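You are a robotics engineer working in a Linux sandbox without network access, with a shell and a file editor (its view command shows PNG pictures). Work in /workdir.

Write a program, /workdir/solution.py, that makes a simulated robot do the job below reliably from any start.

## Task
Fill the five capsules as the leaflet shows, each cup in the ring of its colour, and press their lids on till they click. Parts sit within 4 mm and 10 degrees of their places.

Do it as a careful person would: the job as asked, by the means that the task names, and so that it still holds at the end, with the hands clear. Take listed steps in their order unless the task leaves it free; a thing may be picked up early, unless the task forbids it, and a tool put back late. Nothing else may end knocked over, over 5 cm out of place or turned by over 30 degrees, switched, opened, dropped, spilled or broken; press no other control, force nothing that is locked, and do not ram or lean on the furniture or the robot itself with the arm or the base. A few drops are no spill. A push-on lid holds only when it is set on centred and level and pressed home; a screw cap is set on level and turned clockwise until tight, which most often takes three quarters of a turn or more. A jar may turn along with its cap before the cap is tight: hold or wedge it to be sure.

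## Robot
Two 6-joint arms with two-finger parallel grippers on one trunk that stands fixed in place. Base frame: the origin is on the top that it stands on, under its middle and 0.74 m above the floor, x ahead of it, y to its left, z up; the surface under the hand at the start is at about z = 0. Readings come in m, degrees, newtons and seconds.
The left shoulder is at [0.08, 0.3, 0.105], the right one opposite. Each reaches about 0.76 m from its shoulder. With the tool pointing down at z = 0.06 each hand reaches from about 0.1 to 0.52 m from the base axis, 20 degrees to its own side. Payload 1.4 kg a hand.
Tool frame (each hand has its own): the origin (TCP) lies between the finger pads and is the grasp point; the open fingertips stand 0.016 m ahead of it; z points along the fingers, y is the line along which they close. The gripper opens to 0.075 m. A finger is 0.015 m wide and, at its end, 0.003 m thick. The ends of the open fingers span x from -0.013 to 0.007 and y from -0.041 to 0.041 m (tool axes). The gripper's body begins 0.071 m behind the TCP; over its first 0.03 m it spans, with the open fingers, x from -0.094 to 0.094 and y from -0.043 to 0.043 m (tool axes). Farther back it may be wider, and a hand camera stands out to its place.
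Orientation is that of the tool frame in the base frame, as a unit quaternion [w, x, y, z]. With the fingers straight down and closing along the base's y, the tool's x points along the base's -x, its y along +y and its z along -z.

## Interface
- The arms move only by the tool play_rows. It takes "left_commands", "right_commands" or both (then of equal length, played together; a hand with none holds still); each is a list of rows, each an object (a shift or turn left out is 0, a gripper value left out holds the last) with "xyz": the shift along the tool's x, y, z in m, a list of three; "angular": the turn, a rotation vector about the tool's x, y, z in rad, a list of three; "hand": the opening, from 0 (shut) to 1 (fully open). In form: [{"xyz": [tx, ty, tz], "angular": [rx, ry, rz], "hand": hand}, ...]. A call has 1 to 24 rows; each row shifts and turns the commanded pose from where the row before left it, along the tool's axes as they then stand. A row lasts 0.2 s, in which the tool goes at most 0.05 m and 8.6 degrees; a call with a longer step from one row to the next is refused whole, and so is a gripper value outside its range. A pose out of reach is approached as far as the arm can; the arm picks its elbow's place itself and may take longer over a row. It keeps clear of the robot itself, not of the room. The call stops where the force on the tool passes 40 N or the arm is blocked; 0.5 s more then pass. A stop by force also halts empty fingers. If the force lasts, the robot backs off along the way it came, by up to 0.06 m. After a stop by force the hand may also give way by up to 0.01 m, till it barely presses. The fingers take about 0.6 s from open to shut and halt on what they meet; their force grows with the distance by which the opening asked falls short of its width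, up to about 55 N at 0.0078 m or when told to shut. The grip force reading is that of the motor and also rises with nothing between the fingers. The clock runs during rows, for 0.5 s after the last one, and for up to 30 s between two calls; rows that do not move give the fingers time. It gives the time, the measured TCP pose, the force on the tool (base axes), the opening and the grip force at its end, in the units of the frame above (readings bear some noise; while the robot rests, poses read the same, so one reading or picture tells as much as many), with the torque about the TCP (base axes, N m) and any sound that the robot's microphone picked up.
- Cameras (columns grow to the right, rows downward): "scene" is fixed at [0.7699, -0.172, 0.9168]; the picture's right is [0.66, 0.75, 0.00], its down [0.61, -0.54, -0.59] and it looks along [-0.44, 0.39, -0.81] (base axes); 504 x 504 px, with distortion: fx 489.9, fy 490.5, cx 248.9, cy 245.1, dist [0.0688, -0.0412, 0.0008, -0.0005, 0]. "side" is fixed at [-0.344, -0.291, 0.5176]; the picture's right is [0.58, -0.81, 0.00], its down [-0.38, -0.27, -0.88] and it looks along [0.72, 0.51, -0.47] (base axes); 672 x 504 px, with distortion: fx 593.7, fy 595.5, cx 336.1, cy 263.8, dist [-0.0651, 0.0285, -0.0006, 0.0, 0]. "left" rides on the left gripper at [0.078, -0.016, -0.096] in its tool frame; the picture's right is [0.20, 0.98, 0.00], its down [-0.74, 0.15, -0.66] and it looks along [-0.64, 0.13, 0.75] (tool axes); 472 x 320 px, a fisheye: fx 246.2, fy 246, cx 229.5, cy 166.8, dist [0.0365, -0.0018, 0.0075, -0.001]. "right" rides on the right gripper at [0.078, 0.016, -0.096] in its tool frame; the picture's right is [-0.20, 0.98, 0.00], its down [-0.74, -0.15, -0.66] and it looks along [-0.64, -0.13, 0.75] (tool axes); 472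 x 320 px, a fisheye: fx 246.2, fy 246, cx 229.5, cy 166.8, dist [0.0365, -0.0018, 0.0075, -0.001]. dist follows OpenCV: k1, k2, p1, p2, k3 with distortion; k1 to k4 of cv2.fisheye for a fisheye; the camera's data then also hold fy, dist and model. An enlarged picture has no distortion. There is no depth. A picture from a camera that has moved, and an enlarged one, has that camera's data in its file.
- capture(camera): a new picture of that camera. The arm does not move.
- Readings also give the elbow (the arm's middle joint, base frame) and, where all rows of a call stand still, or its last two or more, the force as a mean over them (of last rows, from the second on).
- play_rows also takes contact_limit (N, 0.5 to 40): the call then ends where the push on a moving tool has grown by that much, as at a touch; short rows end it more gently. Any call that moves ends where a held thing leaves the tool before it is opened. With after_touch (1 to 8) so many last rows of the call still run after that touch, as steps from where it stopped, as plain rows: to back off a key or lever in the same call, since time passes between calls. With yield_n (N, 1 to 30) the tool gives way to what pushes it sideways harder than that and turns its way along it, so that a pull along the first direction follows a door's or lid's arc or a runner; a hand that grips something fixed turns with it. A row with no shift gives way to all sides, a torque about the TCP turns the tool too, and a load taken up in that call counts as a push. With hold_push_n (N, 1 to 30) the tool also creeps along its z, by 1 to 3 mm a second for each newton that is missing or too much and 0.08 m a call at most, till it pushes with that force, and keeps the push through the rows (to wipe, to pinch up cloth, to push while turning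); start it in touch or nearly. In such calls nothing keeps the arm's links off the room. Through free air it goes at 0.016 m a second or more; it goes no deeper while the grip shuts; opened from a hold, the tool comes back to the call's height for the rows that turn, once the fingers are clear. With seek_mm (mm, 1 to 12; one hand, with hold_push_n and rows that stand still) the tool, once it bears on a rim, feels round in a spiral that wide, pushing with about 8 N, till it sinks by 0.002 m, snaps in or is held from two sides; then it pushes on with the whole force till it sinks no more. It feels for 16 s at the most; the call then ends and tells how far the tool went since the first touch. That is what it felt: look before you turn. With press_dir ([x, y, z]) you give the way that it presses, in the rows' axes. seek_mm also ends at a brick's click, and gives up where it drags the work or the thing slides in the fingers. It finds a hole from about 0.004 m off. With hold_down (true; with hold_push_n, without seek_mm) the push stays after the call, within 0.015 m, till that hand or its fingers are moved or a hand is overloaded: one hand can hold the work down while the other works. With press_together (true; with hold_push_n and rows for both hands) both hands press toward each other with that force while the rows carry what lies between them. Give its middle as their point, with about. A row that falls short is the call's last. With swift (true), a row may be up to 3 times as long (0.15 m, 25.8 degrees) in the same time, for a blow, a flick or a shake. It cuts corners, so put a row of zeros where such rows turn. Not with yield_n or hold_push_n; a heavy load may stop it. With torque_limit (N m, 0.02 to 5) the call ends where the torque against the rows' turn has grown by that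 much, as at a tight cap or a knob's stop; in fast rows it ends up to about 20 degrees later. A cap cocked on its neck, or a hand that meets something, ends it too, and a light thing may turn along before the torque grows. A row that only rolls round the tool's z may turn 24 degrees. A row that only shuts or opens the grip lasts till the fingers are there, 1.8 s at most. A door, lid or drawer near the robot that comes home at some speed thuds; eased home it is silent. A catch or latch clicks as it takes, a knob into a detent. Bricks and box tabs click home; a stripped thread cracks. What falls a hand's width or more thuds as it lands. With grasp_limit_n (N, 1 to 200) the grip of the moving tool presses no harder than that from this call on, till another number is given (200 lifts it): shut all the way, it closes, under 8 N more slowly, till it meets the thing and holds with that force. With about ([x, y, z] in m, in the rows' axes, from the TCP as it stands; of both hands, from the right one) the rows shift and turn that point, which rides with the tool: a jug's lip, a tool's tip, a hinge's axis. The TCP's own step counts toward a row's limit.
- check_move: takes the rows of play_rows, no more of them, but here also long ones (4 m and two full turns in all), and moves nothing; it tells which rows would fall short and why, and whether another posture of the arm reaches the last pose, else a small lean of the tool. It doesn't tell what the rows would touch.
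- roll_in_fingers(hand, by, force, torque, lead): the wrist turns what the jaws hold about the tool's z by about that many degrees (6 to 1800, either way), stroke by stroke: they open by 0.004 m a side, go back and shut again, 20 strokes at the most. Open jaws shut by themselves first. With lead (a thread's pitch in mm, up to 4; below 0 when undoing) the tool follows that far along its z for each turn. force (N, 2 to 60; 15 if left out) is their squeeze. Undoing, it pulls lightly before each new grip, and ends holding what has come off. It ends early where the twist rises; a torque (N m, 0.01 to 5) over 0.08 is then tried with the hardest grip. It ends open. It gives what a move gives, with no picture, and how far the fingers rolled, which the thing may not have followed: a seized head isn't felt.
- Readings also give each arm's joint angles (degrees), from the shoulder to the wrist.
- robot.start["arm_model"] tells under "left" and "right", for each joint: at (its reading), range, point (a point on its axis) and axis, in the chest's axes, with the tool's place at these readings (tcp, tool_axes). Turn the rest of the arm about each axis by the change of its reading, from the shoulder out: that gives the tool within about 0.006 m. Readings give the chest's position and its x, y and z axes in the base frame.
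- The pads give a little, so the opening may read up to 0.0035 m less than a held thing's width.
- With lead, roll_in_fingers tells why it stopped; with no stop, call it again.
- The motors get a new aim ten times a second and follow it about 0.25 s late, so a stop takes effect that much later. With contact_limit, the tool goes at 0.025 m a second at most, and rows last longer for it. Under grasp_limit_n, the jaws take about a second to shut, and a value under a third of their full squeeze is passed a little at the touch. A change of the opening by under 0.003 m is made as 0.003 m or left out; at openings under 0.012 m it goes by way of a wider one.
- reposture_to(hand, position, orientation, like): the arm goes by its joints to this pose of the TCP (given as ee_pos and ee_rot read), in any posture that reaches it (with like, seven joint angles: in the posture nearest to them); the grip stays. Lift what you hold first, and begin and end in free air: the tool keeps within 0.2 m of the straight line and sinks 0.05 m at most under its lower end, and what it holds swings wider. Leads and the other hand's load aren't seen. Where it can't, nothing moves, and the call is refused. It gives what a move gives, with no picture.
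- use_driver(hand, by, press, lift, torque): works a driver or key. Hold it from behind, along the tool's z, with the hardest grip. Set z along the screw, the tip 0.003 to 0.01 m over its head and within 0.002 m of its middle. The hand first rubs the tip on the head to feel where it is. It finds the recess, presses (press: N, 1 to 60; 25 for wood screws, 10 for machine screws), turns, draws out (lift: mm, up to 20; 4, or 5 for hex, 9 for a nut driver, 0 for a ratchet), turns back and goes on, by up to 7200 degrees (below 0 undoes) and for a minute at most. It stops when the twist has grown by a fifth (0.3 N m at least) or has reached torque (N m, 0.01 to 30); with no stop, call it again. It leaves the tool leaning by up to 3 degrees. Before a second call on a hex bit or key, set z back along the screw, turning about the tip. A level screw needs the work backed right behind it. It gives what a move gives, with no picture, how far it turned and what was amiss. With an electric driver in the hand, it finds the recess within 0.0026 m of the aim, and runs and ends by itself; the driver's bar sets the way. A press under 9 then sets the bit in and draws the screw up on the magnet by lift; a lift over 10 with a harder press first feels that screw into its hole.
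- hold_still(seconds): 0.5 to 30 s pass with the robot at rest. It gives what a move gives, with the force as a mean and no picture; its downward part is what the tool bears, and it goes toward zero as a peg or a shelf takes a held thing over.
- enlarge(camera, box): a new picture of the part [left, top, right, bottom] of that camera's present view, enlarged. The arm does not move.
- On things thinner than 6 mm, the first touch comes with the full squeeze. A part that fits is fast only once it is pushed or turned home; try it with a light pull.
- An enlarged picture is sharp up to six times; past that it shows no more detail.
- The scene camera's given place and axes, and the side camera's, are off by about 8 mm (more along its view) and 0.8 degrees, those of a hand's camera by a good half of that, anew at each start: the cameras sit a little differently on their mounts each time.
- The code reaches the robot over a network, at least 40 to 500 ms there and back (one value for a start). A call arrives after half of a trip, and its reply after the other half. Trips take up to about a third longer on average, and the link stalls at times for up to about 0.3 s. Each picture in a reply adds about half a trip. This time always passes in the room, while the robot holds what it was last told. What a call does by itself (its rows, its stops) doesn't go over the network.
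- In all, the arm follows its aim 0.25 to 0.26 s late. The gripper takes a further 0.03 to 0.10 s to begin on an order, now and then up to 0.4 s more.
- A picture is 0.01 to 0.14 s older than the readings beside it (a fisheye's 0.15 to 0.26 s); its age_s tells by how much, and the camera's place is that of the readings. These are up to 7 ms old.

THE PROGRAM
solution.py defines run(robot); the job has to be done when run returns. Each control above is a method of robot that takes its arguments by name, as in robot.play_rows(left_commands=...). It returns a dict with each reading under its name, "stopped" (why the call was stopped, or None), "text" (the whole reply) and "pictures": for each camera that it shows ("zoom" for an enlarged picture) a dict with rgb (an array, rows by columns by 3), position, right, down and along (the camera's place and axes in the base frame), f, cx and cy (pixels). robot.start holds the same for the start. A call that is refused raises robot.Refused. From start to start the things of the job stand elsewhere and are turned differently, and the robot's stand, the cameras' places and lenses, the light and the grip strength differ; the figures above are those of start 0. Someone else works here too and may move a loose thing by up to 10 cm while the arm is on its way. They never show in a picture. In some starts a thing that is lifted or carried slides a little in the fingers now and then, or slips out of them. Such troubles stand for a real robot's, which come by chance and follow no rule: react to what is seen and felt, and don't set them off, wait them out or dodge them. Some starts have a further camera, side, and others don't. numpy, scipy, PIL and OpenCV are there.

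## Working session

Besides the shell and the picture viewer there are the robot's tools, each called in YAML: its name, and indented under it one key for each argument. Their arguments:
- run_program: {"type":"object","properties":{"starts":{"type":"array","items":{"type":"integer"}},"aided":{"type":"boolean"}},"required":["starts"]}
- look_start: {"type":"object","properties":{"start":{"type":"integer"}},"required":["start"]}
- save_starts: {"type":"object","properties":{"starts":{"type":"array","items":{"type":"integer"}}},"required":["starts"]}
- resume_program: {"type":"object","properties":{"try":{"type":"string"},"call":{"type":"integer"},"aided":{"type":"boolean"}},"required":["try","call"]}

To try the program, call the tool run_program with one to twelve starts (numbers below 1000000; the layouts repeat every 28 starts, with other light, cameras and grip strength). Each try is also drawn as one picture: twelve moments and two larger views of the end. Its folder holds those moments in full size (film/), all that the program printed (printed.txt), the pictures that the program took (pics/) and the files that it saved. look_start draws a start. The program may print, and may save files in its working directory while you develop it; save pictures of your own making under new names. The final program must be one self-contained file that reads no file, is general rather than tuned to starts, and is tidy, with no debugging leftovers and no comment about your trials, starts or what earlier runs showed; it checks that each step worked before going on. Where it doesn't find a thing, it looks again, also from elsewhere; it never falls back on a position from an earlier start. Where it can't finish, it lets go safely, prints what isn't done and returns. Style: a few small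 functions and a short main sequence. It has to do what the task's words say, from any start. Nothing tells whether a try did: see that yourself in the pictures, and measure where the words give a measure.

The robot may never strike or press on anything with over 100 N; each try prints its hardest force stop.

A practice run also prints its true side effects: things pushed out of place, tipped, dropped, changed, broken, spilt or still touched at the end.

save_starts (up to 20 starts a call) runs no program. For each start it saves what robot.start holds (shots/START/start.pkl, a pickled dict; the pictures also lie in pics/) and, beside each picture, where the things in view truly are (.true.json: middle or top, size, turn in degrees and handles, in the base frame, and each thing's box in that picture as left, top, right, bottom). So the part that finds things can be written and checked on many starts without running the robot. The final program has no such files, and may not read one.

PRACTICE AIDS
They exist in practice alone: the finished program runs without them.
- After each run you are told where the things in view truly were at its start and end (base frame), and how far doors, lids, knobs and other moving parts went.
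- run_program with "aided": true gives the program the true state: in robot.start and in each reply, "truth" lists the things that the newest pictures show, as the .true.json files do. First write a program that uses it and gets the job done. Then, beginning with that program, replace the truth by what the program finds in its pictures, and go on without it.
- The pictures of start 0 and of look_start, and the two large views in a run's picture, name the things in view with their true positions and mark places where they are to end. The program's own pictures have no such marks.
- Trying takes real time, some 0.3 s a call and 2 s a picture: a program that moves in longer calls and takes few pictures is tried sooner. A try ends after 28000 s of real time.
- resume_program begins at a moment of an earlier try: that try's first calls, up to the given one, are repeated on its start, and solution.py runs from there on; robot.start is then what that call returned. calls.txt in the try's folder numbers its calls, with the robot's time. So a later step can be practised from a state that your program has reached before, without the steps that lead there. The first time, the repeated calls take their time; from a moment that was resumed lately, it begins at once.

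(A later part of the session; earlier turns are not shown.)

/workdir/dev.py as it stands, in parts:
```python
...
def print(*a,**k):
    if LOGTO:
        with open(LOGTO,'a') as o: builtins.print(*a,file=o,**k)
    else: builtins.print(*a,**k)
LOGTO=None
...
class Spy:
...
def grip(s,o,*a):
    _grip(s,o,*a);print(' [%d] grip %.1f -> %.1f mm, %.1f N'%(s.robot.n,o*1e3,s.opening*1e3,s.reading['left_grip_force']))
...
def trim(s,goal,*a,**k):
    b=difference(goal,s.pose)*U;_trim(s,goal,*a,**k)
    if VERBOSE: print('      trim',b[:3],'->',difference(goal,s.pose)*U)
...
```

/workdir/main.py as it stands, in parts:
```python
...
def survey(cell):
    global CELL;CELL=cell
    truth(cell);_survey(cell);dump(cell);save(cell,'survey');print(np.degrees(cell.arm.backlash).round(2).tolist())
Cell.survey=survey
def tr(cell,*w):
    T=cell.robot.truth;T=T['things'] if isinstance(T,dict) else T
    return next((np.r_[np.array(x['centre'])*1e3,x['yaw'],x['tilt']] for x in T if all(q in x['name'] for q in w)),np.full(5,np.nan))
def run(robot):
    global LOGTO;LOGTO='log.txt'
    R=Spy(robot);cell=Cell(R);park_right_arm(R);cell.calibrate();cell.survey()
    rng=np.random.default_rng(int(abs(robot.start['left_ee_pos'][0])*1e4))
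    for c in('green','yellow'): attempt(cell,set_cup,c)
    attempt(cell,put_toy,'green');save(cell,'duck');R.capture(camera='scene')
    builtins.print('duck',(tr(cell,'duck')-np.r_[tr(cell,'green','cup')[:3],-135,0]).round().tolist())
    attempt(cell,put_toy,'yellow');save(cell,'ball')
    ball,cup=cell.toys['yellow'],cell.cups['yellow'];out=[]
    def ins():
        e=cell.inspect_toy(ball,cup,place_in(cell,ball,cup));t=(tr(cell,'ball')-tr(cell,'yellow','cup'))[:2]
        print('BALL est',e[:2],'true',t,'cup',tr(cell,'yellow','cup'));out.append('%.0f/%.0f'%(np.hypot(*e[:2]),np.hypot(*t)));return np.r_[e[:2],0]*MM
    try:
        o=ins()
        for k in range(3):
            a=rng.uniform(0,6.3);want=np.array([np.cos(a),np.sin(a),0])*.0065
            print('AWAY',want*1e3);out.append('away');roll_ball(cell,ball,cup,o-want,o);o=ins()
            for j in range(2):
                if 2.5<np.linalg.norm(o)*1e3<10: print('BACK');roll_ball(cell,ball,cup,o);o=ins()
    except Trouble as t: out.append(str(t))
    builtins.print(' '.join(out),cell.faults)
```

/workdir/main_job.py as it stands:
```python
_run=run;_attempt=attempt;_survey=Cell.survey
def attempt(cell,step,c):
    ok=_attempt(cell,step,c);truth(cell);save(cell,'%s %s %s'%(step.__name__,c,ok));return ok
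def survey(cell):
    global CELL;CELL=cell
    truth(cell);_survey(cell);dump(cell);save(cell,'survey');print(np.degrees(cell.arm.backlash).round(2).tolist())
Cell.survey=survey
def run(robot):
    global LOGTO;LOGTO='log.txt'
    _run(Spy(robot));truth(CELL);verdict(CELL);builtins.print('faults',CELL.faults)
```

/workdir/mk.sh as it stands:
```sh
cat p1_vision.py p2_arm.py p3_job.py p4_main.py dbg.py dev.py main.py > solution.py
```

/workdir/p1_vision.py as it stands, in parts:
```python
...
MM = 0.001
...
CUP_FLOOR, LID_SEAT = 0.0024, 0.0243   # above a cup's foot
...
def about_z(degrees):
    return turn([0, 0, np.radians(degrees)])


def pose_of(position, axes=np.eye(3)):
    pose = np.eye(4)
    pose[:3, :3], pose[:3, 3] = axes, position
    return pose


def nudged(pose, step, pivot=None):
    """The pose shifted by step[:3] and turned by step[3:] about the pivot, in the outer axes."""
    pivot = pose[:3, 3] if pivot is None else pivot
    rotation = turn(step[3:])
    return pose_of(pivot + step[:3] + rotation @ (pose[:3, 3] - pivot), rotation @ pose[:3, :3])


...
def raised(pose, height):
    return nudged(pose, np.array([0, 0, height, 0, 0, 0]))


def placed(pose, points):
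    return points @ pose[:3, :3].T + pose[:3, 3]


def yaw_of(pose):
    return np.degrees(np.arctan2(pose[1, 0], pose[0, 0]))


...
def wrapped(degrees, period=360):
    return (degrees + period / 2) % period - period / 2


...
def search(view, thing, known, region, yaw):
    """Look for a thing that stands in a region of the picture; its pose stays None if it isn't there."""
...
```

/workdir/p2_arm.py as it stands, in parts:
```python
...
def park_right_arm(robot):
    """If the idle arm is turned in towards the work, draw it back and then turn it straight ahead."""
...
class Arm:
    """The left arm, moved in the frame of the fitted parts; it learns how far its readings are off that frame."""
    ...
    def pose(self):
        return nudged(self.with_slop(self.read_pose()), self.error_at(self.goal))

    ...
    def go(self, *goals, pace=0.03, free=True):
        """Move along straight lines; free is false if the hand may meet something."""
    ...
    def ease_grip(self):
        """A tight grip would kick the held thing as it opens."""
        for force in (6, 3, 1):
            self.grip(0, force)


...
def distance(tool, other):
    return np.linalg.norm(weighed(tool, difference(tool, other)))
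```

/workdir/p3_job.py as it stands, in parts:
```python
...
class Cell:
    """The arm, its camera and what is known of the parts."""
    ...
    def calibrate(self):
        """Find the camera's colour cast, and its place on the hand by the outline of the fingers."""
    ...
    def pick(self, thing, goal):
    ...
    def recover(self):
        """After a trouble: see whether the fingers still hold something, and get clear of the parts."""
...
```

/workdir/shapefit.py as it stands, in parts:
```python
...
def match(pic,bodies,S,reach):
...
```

```bash
cd /workdir && for s in 56 60 65; do echo "== $s"; awk '/== set_cup yellow/{f=1} f{print} /== put_toy green/{exit}' runs/045_start$s/log.txt | cut -c1-190; done; cat hist.py | head -30
```

```text
== 56
== set_cup yellow True: call 117, t=167
 [118] grip 22.6 -> 24.2 mm, 0.0 N
 [121] look 0.1s miss [ 0.8  1.3 -0.1  0.   0.5  0.8] jump [-0.6 -0.5 -0.4 -0.3 -0.3 -0.3]   
 [123] look 0.1s miss [ 1.2 -0.1 -0.7  0.2 -0.1 -0.1] jump [ 0.1  0.2  0.4 -0.1  0.1 -0.1]   
 [127] look 0.1s miss [ 0.2 -0.1  0.4 -0.1 -0.4  0.8] jump [ 0.1 -0.   0.2  0.   0.  -0. ]   
 [128] grip 0.0 -> 10.6 mm, 19.5 N
 [129] look 0.1s miss [-0.   0.1 -0.2  0.1  0.   0. ] jump [-0.1  0.2  0.1 -0.1 -0.  -0. ]   
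 [132] look 0.2s miss [-2.3  0.6  2.  -0.5 -0.7 -0.2] jump [ 2.5 -0.9 -0.2  0.2  0.6  0.2] hold [ 4.5 -0.3 29.4  0.5 -0.2] m0.50  
 [134] look 0.2s miss [-0.3 -0.2  0.8 -0.4  0.  -0.1] jump [-0.5  0.4  0.1  0.2 -0.1  0.1] hold [ 4.4 -0.2 29.3  0.1 -0.6] m0.50  
 [136] look 0.2s miss [ 0.9  0.4  1.3 -0.3  0.1  0.2] jump [-0.7 -0.1  0.2  0.1 -0.2  0.1] hold [ 4.4 -0.2 29.3 -0.1 -0.3] m0.50  
 [138] grip 0.0 -> 11.2 mm, 2.6 N
 [139] grip 0.0 -> 11.2 mm, 3.5 N
 [140] grip 0.0 -> 11.2 mm, 3.1 N
   release duck est [-0.7 -0.3  2.8  0.3 -0.1 -0.2] true ['[438. 168.  42.] y-133 t0']
 [141] grip 14.4 -> 14.3 mm, 0.0 N
 [143] grip 10.3 -> 10.6 mm, 0.1 N
 [144] grip 14.6 -> 14.5 mm, 0.1 N
 [147] look 0.1s miss [-1.2 -0.6  0.5 -0.1 -0.1 -0.6] jump [ 0.8  0.4 -0.2 -0.   0.   0.2]   
   inspect duck [ 0.8  2.9 -0.  -0.   0.  22.2] m1.00 s1.00
   TRUE  green cup [438. 168.  42.] y-168 t0; toy duck [439. 172.  42.] y-113 t0
== put_toy green True: call 148, t=213
== 60
== set_cup yellow True: call 103, t=190
 [104] grip 22.6 -> 22.9 mm, 0.0 N
 [107] look 0.1s miss [-1.2  0.6 -2.4  0.1  1.5  0.6] jump [-0.3 -0.2 -0.7  0.1 -0.8 -0.5]   
 [109] look 0.1s miss [ 0.1 -1.7 -3.4  0.1 -0.   0.1] jump [ 0.5  1.5  1.5 -0.1  0.1 -0.1]   
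 [113] look 0.1s miss [ 0.9  0.2  2.   0.5 -1.  -0.8] jump [-0.3 -0.5 -0.1 -0.1  0.  -0. ]   
 [119] look 0.1s miss [ 0.8  1.1  1.9 -0.5 -0.2 -0.4] jump [-0.2 -1.   0.   0.   0.1 -0.1]   
 [122] look 0.1s miss [ 0.2  0.2  0.6 -0.8  0.1 -1.9] jump [-0.2 -0.2  0.1  0.   0.1 -0. ]   
 [123] look 0.1s miss [ 0.2  0.4  0.5 -0.8  0.1 -2.2] jump [-0.  -0.   0.1 -0.   0.  -0. ]   
 [128] look 0.1s miss [-0.1  0.3  0.  -1.1 -0.4  0.8] jump [-0.   0.1 -0.1 -0.   0.  -0. ]   
 [129] grip 0.0 -> 13.6 mm, 3.1 N
 [130] look 0.1s miss [-0.1  0.3 -0.8 -0.  -0.   0.1] jump [ 0.2 -0.2  0.  -0.  -0.   0. ]   
 [133] look 0.2s miss [-3.7  0.1 -2.2 -0.7 -0.5 -0.2] jump [ 2.  -0.3  0.1  0.8  0.8  0.2] hold [ 4.9  0.2 30.1  0.3 -0.5] m0.55  
 [136] look 0.2s miss [ 0.5 -1.2 -0.5 -0.2  0.  -1.1] jump [-0.4  1.1 -0.4  0.4 -0.1  0.2] hold [ 4.9  0.2 30.1 -0.  -0.2] m0.50  
 [138] look 0.2s miss [ 0.3 -0.  -0.3  0.1  0.1 -1.7] jump [-0.2 -0.3 -0.1 -0.  -0.  -0. ] hold [ 4.9  0.2 30.1 -0.1  0.1] m0.53  car?0.41
 [140] look 0.2s miss [ 0.2 -0.7  0.4 -0.1 -0.3 -0.4] jump [ 0.1  1.  -0.1  0.1 -0.   0.2] hold [ 4.9  0.2 30.1  0.3 -0.1] m0.53  
 [142] grip 0.0 -> 10.5 mm, 23.8 N
 [143] grip 0.0 -> 10.5 mm, 23.7 N
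 [144] grip 0.0 -> 10.5 mm, 23.2 N
   release duck est [-0.3  0.7  3.6  0.1  0.3  0.4] true ['[438. 167.  43.] y-130 t1']
 [145] grip 13.7 -> 13.6 mm, 0.0 N
 [147] grip 9.6 -> 9.3 mm, 0.0 N
 [148] grip 13.3 -> 13.3 mm, 0.0 N
 [151] look 0.1s miss [-0.7 -0.2 -0.7 -0.2 -0.3  0.1] jump [ 1.   0.6  0.3  0.2  0.3 -0.1]   
   inspect duck [-0.2 -1.9  0.   0.  -0.   6.4] m1.00 s1.00
   TRUE  toy duck [438. 167.  42.] y-128 t0
== put_toy green True: call 152, t=277
== 65
== set_cup yellow True: call 107, t=173
 [108] grip 22.6 -> 23.8 mm, 0.0 N
 [111] look 0.1s miss [ 1.  -0.9 -1.  -0.1 -0.3  0.2] jump [-0.6  1.3 -0.4 -0.1  0.3 -0.2]   
 [113] look 0.1s miss [-0.5 -0.2 -3.2  0.5 -0.2  0.4] jump [ 0.7 -0.5  0.8 -0.3  0.3 -0.2]   
 [118] look 0.1s miss [-0.1 -0.1 -0.5  0.4 -0.6  0.3] jump [-0.1 -0.2  0.9 -0.1  0.4 -0.1]   
 [119] grip 0.0 -> 11.3 mm, 3.0 N
 [120] look 0.1s miss [-0.2  0.1 -0.4  0.  -0.1 -0. ] jump [-0.1 -0.1  0.1 -0.   0.1  0. ]   
 [123] look 0.2s miss [-0.8  3.6  1.9  0.  -1.6  1.2] jump [ 2.4 -2.3  0.7  0.   0.7 -1.2] hold [ 4.5 -0.  30.4  1.4  0.1] m0.50  
 [126] look 0.2s miss [ 0.8 -0.9 -0.2 -0.3  0.1 -0.5] jump [-0.5  1.   0.1  0.2 -0.2  0.5] hold [ 4.5  0.1 30.3  0.  -0.5] m0.58  
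 [128] look 0.2s miss [ 1.4 -0.9  1.3 -0.4  0.1  0.2] jump [-0.9 -0.3 -0.1  0.1 -0.2 -0. ] hold [ 4.5  0.1 30.3 -0.1 -0.4] m0.58  
 [131] look 0.1s miss [ 0.3 -0.2  1.1 -0.1  0.5 -1.2] jump [-0.2  0.1 -0.   0.  -0.1  0. ] hold [ 4.5  0.1 30.3 -0.5 -0.1] m0.58  
 [133] grip 0.0 -> 10.5 mm, 23.5 N
 [134] grip 0.0 -> 10.5 mm, 22.9 N
 [135] grip 0.0 -> 10.5 mm, 23.2 N
   release duck est [-0.   0.3  2.9  0.1 -0.5  1.2] true ['[438. 168.  45.] y-133 t0']
 [136] grip 13.7 -> 13.7 mm, 0.1 N
 [138] grip 9.7 -> 10.1 mm, 0.1 N
 [139] grip 14.1 -> 14.4 mm, 0.0 N
 [142] look 0.1s miss [-2.1 -0.3 -1.1 -0.2  0.2  0.2] jump [ 1.   0.2 -0.1  0.3  0.3 -0.4]   
   inspect duck [ 0.4  0.4  0.  -0.   0.   5.6] m1.00 s1.00
   TRUE  toy duck [438. 169.  42.] y-129 t0
== put_toy green True: call 143, t=232
import sys,pickle,numpy as np
f=open('runs/%s/log.pkl'%sys.argv[1],'rb');a,b=map(int,sys.argv[2].split('-'))
while True:
    try: n,k,g,r=pickle.load(f)
    except EOFError: break
    if a<=n<=b and k=='play_rows':
        T=r.get('truth') or []
        print(n,'op%.1f'%(r['left_opening']*1e3),(np.array(r['left_ee_pos'])*1e3).round(1).tolist(),'F%.0f'%r['left_contact_force'][2],' | '.join('%s y%d t%d'%((np.array(x['centre'])*1e3).round().astype(int).tolist(),x['yaw'],x['tilt']) for w in sys.argv[3:] for x in T if all(q in x['name'] for q in w.split('_'))))
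```

```bash
cd /workdir && python hist.py 045_start56 136-146 duck green_cup; python hist.py 045_start60 128-150 duck green_cup;  python hist.py 045_start65 131-141 duck green_cup; python hist.py 045_start61 120-145 duck green_cup
```

```text
137 op11.2 [432.4, 162.3, 58.4] F1 [438, 168, 42] y-133 t0 | [438, 168, 42] y-169 t0
138 op11.2 [432.4, 162.3, 58.5] F-0 [438, 168, 42] y-133 t0 | [438, 168, 42] y-169 t0
139 op11.2 [432.5, 162.3, 58.5] F-0 [438, 168, 42] y-133 t0 | [438, 168, 42] y-169 t0
140 op11.2 [432.5, 162.3, 58.5] F0 [438, 168, 42] y-133 t0 | [438, 168, 42] y-169 t0
141 op14.3 [432.5, 161.8, 58.6] F-0 [440, 171, 42] y-111 t0 | [438, 168, 43] y-168 t0
142 op14.3 [432.1, 162.3, 67.8] F-1 [439, 172, 42] y-113 t0 | [438, 168, 43] y-168 t0
143 op10.6 [432.1, 162.1, 67.8] F0 [439, 172, 42] y-113 t0 | [438, 168, 42] y-168 t0
144 op14.5 [432.1, 162.1, 67.8] F-0 [439, 172, 42] y-113 t0 | [438, 168, 42] y-168 t0
145 op14.5 [432.1, 162.0, 92.4] F-0 [439, 172, 42] y-113 t0 | [438, 168, 42] y-168 t0
146 op14.5 [472.8, 156.9, 117.4] F-1 [439, 172, 42] y-113 t0 | [438, 168, 42] y-168 t0
129 op13.6 [546.2, 264.2, 34.8] F2 [549, 270, 17] y-136 t0 | [438, 168, 43] y-157 t0
132 op10.5 [438.8, 158.9, 131.5] F-1 [443, 167, 113] y-131 t1 | [438, 168, 43] y-157 t0
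134 op10.5 [433.5, 161.3, 92.9] F1 [437, 169, 74] y-131 t1 | [438, 168, 43] y-157 t0
135 op10.5 [433.9, 160.5, 91.4] F0 [438, 169, 72] y-130 t1 | [438, 168, 43] y-157 t0
137 op10.5 [433.7, 158.9, 91.3] F-1 [438, 167, 72] y-130 t1 | [438, 168, 43] y-157 t0
139 op10.5 [433.8, 159.5, 64.8] F0 [438, 168, 46] y-131 t1 | [438, 168, 43] y-157 t0
141 op10.5 [434.2, 157.9, 62.0] F-0 [438, 167, 43] y-130 t1 | [438, 168, 43] y-157 t0
142 op10.5 [434.2, 157.9, 62.1] F-0 [438, 167, 43] y-130 t1 | [438, 168, 43] y-157 t0
143 op10.5 [434.3, 158.1, 62.2] F0 [438, 167, 43] y-130 t1 | [438, 168, 43] y-157 t0
144 op10.5 [434.4, 158.1, 62.2] F-0 [438, 167, 43] y-130 t1 | [438, 168, 43] y-157 t0
145 op13.6 [434.4, 158.3, 62.3] F-1 [438, 167, 42] y-128 t0 | [438, 168, 43] y-157 t0
146 op13.6 [434.0, 158.4, 71.7] F0 [438, 167, 42] y-128 t0 | [438, 168, 43] y-157 t0
147 op9.3 [434.2, 158.9, 71.8] F0 [438, 167, 42] y-128 t0 | [438, 168, 43] y-157 t0
148 op13.3 [434.0, 158.5, 71.7] F0 [438, 167, 42] y-128 t0 | [438, 168, 43] y-157 t0
149 op13.3 [433.8, 159.4, 96.2] F-0 [438, 167, 42] y-128 t0 | [438, 168, 43] y-157 t0
150 op13.3 [471.5, 152.9, 118.4] F-0 [438, 167, 42] y-128 t0 | [438, 168, 43] y-157 t0
132 op11.3 [437.0, 166.1, 58.9] F-0 [438, 168, 45] y-133 t0 | [437, 168, 43] y-167 t0
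133 op10.5 [437.1, 166.6, 58.9] F0 [438, 168, 45] y-133 t0 | [437, 168, 43] y-167 t0
134 op10.5 [436.9, 167.0, 59.0] F-1 [438, 168, 45] y-133 t0 | [437, 168, 43] y-167 t0
135 op10.5 [436.8, 167.0, 59.0] F1 [438, 168, 45] y-133 t0 | [437, 168, 43] y-167 t0
136 op13.7 [436.7, 166.8, 59.0] F0 [438, 169, 42] y-129 t0 | [437, 168, 43] y-167 t0
137 op13.7 [436.5, 166.7, 69.3] F0 [438, 169, 42] y-129 t0 | [437, 168, 43] y-167 t0
138 op10.1 [436.5, 166.5, 69.3] F-1 [438, 169, 42] y-129 t0 | [437, 168, 43] y-167 t0
139 op14.4 [436.4, 166.4, 69.3] F0 [438, 169, 42] y-129 t0 | [437, 168, 43] y-167 t0
140 op14.4 [436.5, 166.7, 92.8] F-1 [438, 169, 42] y-129 t0 | [437, 168, 43] y-167 t0
141 op14.4 [471.4, 156.4, 116.4] F-0 [438, 169, 42] y-129 t0 | [437, 168, 43] y-167 t0
120 op11.0 [433.5, 163.6, 89.3] F0 [437, 168, 73] y-136 t0 | [438, 168, 43] y-166 t0
122 op11.0 [434.8, 164.1, 89.7] F-0 [438, 169, 73] y-134 t1 | [438, 168, 43] y-166 t0
124 op11.0 [435.0, 164.3, 62.2] F1 [439, 169, 46] y-135 t0 | [438, 168, 43] y-166 t0
126 op11.0 [435.0, 163.6, 58.4] F-1 [438, 169, 42] y-135 t0 | [438, 168, 42] y-166 t0
127 op11.0 [435.1, 163.7, 58.5] F-0 [438, 169, 42] y-135 t0 | [438, 168, 42] y-166 t0
128 op11.0 [435.1, 163.7, 58.5] F0 [438, 169, 42] y-135 t0 | [438, 168, 42] y-166 t0
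129 op11.0 [435.1, 163.7, 58.6] F0 [438, 169, 42] y-135 t0 | [438, 168, 42] y-166 t0
130 op13.8 [435.2, 163.7, 58.6] F-0 [438, 167, 42] y-140 t0 | [438, 167, 43] y-170 t0
131 op13.8 [435.4, 163.8, 70.5] F-1 [438, 167, 42] y-140 t0 | [438, 167, 42] y-170 t0
132 op9.3 [435.5, 163.9, 70.4] F-1 [438, 167, 42] y-140 t0 | [438, 167, 42] y-170 t0
133 op13.3 [435.5, 163.9, 70.5] F-0 [438, 167, 42] y-140 t0 | [438, 167, 42] y-170 t0
134 op13.3 [436.1, 164.5, 97.8] F-0 [438, 167, 42] y-140 t0 | [438, 167, 42] y-170 t0
135 op13.3 [472.9, 156.1, 118.5] F1 [438, 167, 42] y-140 t0 | [438, 167, 42] y-170 t0
139 op35.4 [472.9, 156.0, 118.6] F2 [438, 167, 42] y-140 t0 | [438, 167, 42] y-170 t0
141 op35.4 [589.1, 312.6, 126.4] F-1 [438, 167, 42] y-140 t0 | [438, 167, 42] y-170 t0
143 op35.4 [588.5, 310.8, 51.4] F-0 [438, 167, 42] y-140 t0 | [438, 167, 42] y-170 t0
145 op35.4 [585.5, 311.6, 24.2] F-1 [438, 167, 42] y-140 t0 | [438, 167, 43] y-170 t0
```

```bash
cd /workdir && cat > gr.py <<'EOF'
import sys,glob,re
for d in sorted(sum((glob.glob('runs/%s_*'%a) for a in sys.argv[1].split(',')),[])):
    L=open(d+'/log.txt').read().split('\n')
    for i,l in enumerate(L):
        m=re.match(r'\s+release (%s)'%sys.argv[2],l)
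        if m:
            g=[re.search(r'grip ([\d.]+) -> ([\d.]+) mm, ([-\d.]+)',q).groups() for q in L[:i+2] if '] grip' in q][-int(sys.argv[3]):]
            print(d[5:].replace('start',''),m.group(1),' | '.join('%s>%s %sN'%x for x in g))
EOF
python gr.py 045 ball 6; python gr.py 045 duck 5; python gr.py 040 ball 5;python gr.py 040 car 5; python gr.py 040 duck 5; python gr.py 040 die 5; python gr.py 040 star 5
```

```text
045_52 ball 0.0>22.7 6.4N | 0.0>22.7 6.6N | 0.0>22.7 7.1N | 0.0>22.7 5.9N | 23.3>22.7 0.1N | 25.9>25.9 0.0N
045_54 ball 0.0>23.0 4.4N | 0.0>23.0 4.5N | 0.0>23.0 5.0N | 0.0>23.0 4.9N | 23.6>24.2 0.1N | 27.4>27.0 0.1N
045_56 ball 0.0>23.1 3.8N | 0.0>22.9 5.9N | 0.0>22.9 6.2N | 0.0>22.9 5.4N | 23.5>22.9 0.0N | 26.1>25.7 0.0N
045_60 ball 0.0>23.2 4.2N | 0.0>22.9 3.4N | 0.0>22.9 3.8N | 0.0>22.9 4.0N | 23.5>22.9 4.0N | 26.1>26.0 0.0N
045_61 ball 0.0>23.0 3.8N | 0.0>23.0 4.4N | 0.0>23.0 4.0N | 0.0>23.0 3.7N | 23.6>23.0 3.8N | 26.2>26.1 0.2N
045_62 ball 0.0>22.9 6.5N | 0.0>22.9 6.4N | 0.0>22.9 7.1N | 0.0>22.9 5.5N | 23.5>24.1 0.0N | 27.3>27.0 0.1N
045_65 ball 0.0>23.0 7.3N | 0.0>23.0 6.7N | 0.0>23.0 7.0N | 0.0>23.0 5.8N | 23.6>23.8 0.0N | 27.0>26.9 0.0N
045_66 ball 0.0>22.9 6.4N | 0.0>22.9 6.5N | 0.0>22.9 6.2N | 0.0>23.0 5.2N | 23.6>23.0 0.0N | 26.2>26.0 0.0N
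045_52 duck 0.0>12.3 4.1N | 0.0>10.9 7.4N | 0.0>10.9 7.1N | 0.0>10.9 5.8N | 14.1>15.0 0.0N
045_54 duck 0.0>11.0 7.3N | 0.0>11.0 6.6N | 0.0>11.0 5.6N | 0.0>11.0 5.3N | 14.2>14.1 0.0N
045_56 duck 0.0>10.6 19.5N | 0.0>11.2 2.6N | 0.0>11.2 3.5N | 0.0>11.2 3.1N | 14.4>14.3 0.0N
045_60 duck 0.0>13.6 3.1N | 0.0>10.5 23.8N | 0.0>10.5 23.7N | 0.0>10.5 23.2N | 13.7>13.6 0.0N
045_61 duck 0.0>11.0 6.8N | 0.0>11.0 6.6N | 0.0>11.0 6.9N | 0.0>11.0 5.4N | 14.2>13.8 0.1N
045_62 duck 0.0>11.3 3.0N | 0.0>10.7 21.9N | 0.0>10.7 21.9N | 0.0>10.7 21.5N | 13.9>13.6 0.2N
045_65 duck 0.0>11.3 3.0N | 0.0>10.5 23.5N | 0.0>10.5 22.9N | 0.0>10.5 23.2N | 13.7>13.7 0.1N
045_66 duck 0.0>10.6 19.1N | 0.0>10.6 19.0N | 0.0>10.6 19.7N | 0.0>10.6 18.9N | 13.8>13.6 0.1N
040_34 ball 0.0>22.6 14.2N | 0.0>22.9 7.4N | 0.0>22.9 6.9N | 0.0>23.0 5.6N | 26.2>27.0 0.0N
040_45 ball 0.0>22.8 11.4N | 0.0>22.8 5.8N | 0.0>22.8 6.0N | 0.0>23.1 5.0N | 26.3>26.9 0.1N
040_46 ball 0.0>22.7 11.9N | 0.0>23.0 6.5N | 0.0>23.0 6.0N | 0.0>23.0 5.3N | 26.2>27.0 0.1N
040_47 ball 0.0>22.7 13.7N | 0.0>22.9 6.8N | 0.0>22.9 6.8N | 0.0>23.0 5.3N | 26.2>26.0 0.1N
040_51 ball 0.0>22.7 13.3N | 0.0>23.0 5.9N | 0.0>23.0 6.1N | 0.0>23.0 5.4N | 26.2>27.0 0.0N
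040_52 ball 0.0>22.7 12.6N | 0.0>22.7 7.6N | 0.0>22.7 7.4N | 0.0>22.7 5.8N | 25.9>25.9 0.1N
040_53 ball 0.0>22.8 13.6N | 0.0>22.8 7.5N | 0.0>22.8 7.0N | 0.0>22.8 6.1N | 26.0>24.0 0.0N
040_34 car 0.0>12.3 6.0N | 0.0>12.3 6.3N | 0.0>12.3 6.1N | 0.0>12.5 5.6N | 15.7>15.5 0.0N
040_45 car 0.0>12.6 5.5N | 0.0>12.6 5.5N | 0.0>12.6 6.0N | 0.0>12.6 4.8N | 15.8>15.6 0.2N
040_46 car 0.0>12.5 6.4N | 0.0>12.5 6.1N | 0.0>12.5 5.8N | 0.0>12.5 5.6N | 15.7>15.5 0.0N
040_47 car 0.0>12.4 6.9N | 0.0>12.4 6.7N | 0.0>12.4 6.7N | 0.0>12.5 5.6N | 15.7>15.5 0.0N
040_51 car 0.0>11.5 4.0N | 0.0>11.6 5.3N | 0.0>11.6 4.8N | 0.0>11.6 5.1N | 14.8>15.1 0.1N
040_52 car 0.0>12.3 6.8N | 0.0>12.6 4.3N | 0.0>12.6 4.7N | 0.0>12.6 5.0N | 15.8>15.7 0.0N
040_53 car 0.0>11.7 7.4N | 0.0>11.7 6.4N | 0.0>11.7 6.5N | 0.0>11.4 6.2N | 14.6>14.4 0.1N
040_34 duck 0.0>17.0 13.6N | 0.0>17.2 6.4N | 0.0>17.2 6.8N | 0.0>17.3 5.4N | 20.5>20.3 0.1N
040_45 duck 0.0>17.0 14.5N | 0.0>17.3 6.5N | 0.0>17.3 6.7N | 0.0>17.3 5.4N | 20.5>20.4 0.0N
040_46 duck 0.0>17.0 14.5N | 0.0>17.0 6.1N | 0.0>17.0 6.5N | 0.0>17.3 5.0N | 20.5>20.3 0.1N
040_47 duck 0.0>17.0 11.4N | 0.0>17.2 6.8N | 0.0>17.2 6.7N | 0.0>17.3 5.4N | 20.5>20.4 0.0N
040_51 duck 0.0>16.9 9.9N | 0.0>17.5 6.7N | 0.0>17.5 6.5N | 0.0>17.5 4.6N | 20.7>20.4 0.1N
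040_52 duck 0.0>16.8 16.9N | 0.0>17.1 7.4N | 0.0>17.1 7.1N | 0.0>17.1 6.0N | 20.3>20.3 0.0N
040_53 duck 0.0>17.1 9.0N | 0.0>17.1 8.6N | 0.0>17.1 6.6N | 0.0>17.4 6.0N | 20.6>20.4 0.1N
040_34 die 0.0>17.3 13.1N | 0.0>17.5 7.1N | 0.0>17.5 6.9N | 0.0>17.5 5.7N | 20.7>20.5 0.0N
040_45 die 0.0>17.3 12.7N | 0.0>17.3 6.7N | 0.0>17.3 6.8N | 0.0>17.7 5.1N | 20.9>20.7 0.1N
040_46 die 0.0>17.5 12.6N | 0.0>17.5 6.8N | 0.0>17.5 6.9N | 0.0>17.5 5.1N | 20.7>20.5 0.0N
040_47 die 0.0>17.2 13.7N | 0.0>17.5 7.9N | 0.0>17.5 8.0N | 0.0>17.6 6.1N | 20.8>20.6 0.1N
040_51 die 0.0>17.2 13.7N | 0.0>17.5 7.0N | 0.0>17.5 6.6N | 0.0>17.6 4.7N | 20.8>20.6 0.1N
040_52 die 0.0>17.5 15.2N | 0.0>17.8 7.5N | 0.0>17.8 7.5N | 0.0>17.8 5.4N | 21.0>20.6 0.0N
040_53 die 0.0>17.1 14.5N | 0.0>17.4 7.8N | 0.0>17.4 7.8N | 0.0>17.7 6.2N | 20.9>20.7 0.0N
040_34 star 0.0>23.7 13.4N | 0.0>23.9 6.8N | 0.0>23.9 7.0N | 0.0>23.9 4.9N | 27.1>25.0 0.0N
040_45 star 0.0>23.5 12.1N | 0.0>23.8 6.5N | 0.0>23.8 6.8N | 0.0>24.1 5.3N | 27.3>27.9 0.0N
040_46 star 0.0>23.8 12.8N | 0.0>24.0 6.5N | 0.0>24.0 6.8N | 0.0>24.0 5.2N | 27.2>25.0 0.1N
040_47 star 0.0>23.6 13.3N | 0.0>23.9 6.9N | 0.0>23.9 7.1N | 0.0>23.9 5.9N | 27.1>27.4 4.2N
040_51 star 0.0>23.7 11.7N | 0.0>23.9 6.2N | 0.0>23.9 6.2N | 0.0>24.1 5.0N | 27.3>28.1 0.1N
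040_52 star 0.0>23.8 13.7N | 0.0>23.8 6.8N | 0.0>23.8 6.4N | 0.0>23.8 5.8N | 27.0>24.8 0.0N
040_53 star 0.0>23.7 15.9N | 0.0>23.7 7.7N | 0.0>23.7 7.4N | 0.0>24.0 6.8N | 27.2>27.9 0.1N
```

```bash
cd /workdir && cp old/p1_h.py p1_vision.py && python - <<'EOF'
s=open('/workdir/main_job.py').read()
pre=s[:s.index('def run(robot)')]
open('/workdir/main.py','w').write(pre+'''
def tr(cell,*w):
    T=cell.robot.truth;T=T['things'] if isinstance(T,dict) else T
    return next((np.r_[np.array(x['centre'])*1e3,x['yaw'],x['tilt']] for x in T if all(q in x['name'] for q in w)),np.full(5,np.nan))
def run(robot):
    global LOGTO;LOGTO='log.txt'
    R=Spy(robot);cell=Cell(R);park_right_arm(R);cell.calibrate();cell.survey();arm=cell.arm
    duck=cell.toys['green'];cup=cell.rings['green']
    for k in range(3):
        try:
            cell.pick(duck,lambda:pose_of(cup.position+(0,0,CUP_FLOOR),about_z(yaw_of(duck.place))));break
        except Trouble: cell.recover()
    home=arm.pose.copy();b0=tr(cell,'duck');ax=about_z(yaw_of(home));tip=placed(home,np.array([0,0,.013]))
    Arm.grip=_grip
    arm.ease_grip();arm.grip(.029,1)
    out={}
    for k in range(36):
      try:
        v=('A','E','Ar','Er')[k%4];roll=np.radians(9)*(1 if k%8<4 else -1)*(len(v)-1)
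        b=tr(cell,'duck')
        if b[4]>5 or np.linalg.norm((b-b0)[:3])>15 or abs(wrapped(b[3]-b0[3]))>25: builtins.print('lost',b);break
        t=nudged(home,np.r_[(b-b0)[:2]*MM,0,0,0,0]);t=nudged(t,np.r_[0,0,0,ax[:,0]*roll],tip+np.r_[(b-b0)[:2]*MM,0])
        arm.go(t,pace=.01)
        for j in range(2):
            if distance(t,arm.pose)>1*MM: arm.trim(t)
        arm.grip(0,15);o0=arm.opening;g=tr(cell,'duck')
        arm.go(raised(home,.0135),pace=.01)
        arm.grip(0,6);arm.grip(0,1)
        o1=arm.opening;f1=arm.reading['left_grip_force'];p=tr(cell,'duck');m=p;f2=0
        if v[0]=='E': arm.grip(o1+.001,1);m=tr(cell,'duck');f2=arm.reading['left_grip_force']
        o2=arm.opening
        arm.grip(o1+.0032,1);o3=arm.opening;q=tr(cell,'duck')
        arm.grip(.029,1)
        d=(q-p)[:3]@ax
        print('DROP',v,'roll %d op %.1f %.1f %.1f %.1f f%.1f %.1f'%(np.degrees(roll),o0*1e3,o1*1e3,o2*1e3,o3*1e3,f1,f2),'d %.1f %.1f %.1f'%tuple(d),'tilt',g[4],p[4],q[4],'dyaw',q[3]-p[3],'mz',m[2]-q[2])
        out.setdefault(v,[]).append(int(round(float(np.hypot(*d[:2])))))
      except Trouble as e:
        print('TROUBLE',e);arm.grip(.029,1)
    builtins.print({v:''.join(map(str,sorted(out[v]))) for v in out})
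''')
EOF
sh mk.sh && python -c "import solution"
```

```text
(no output)
```

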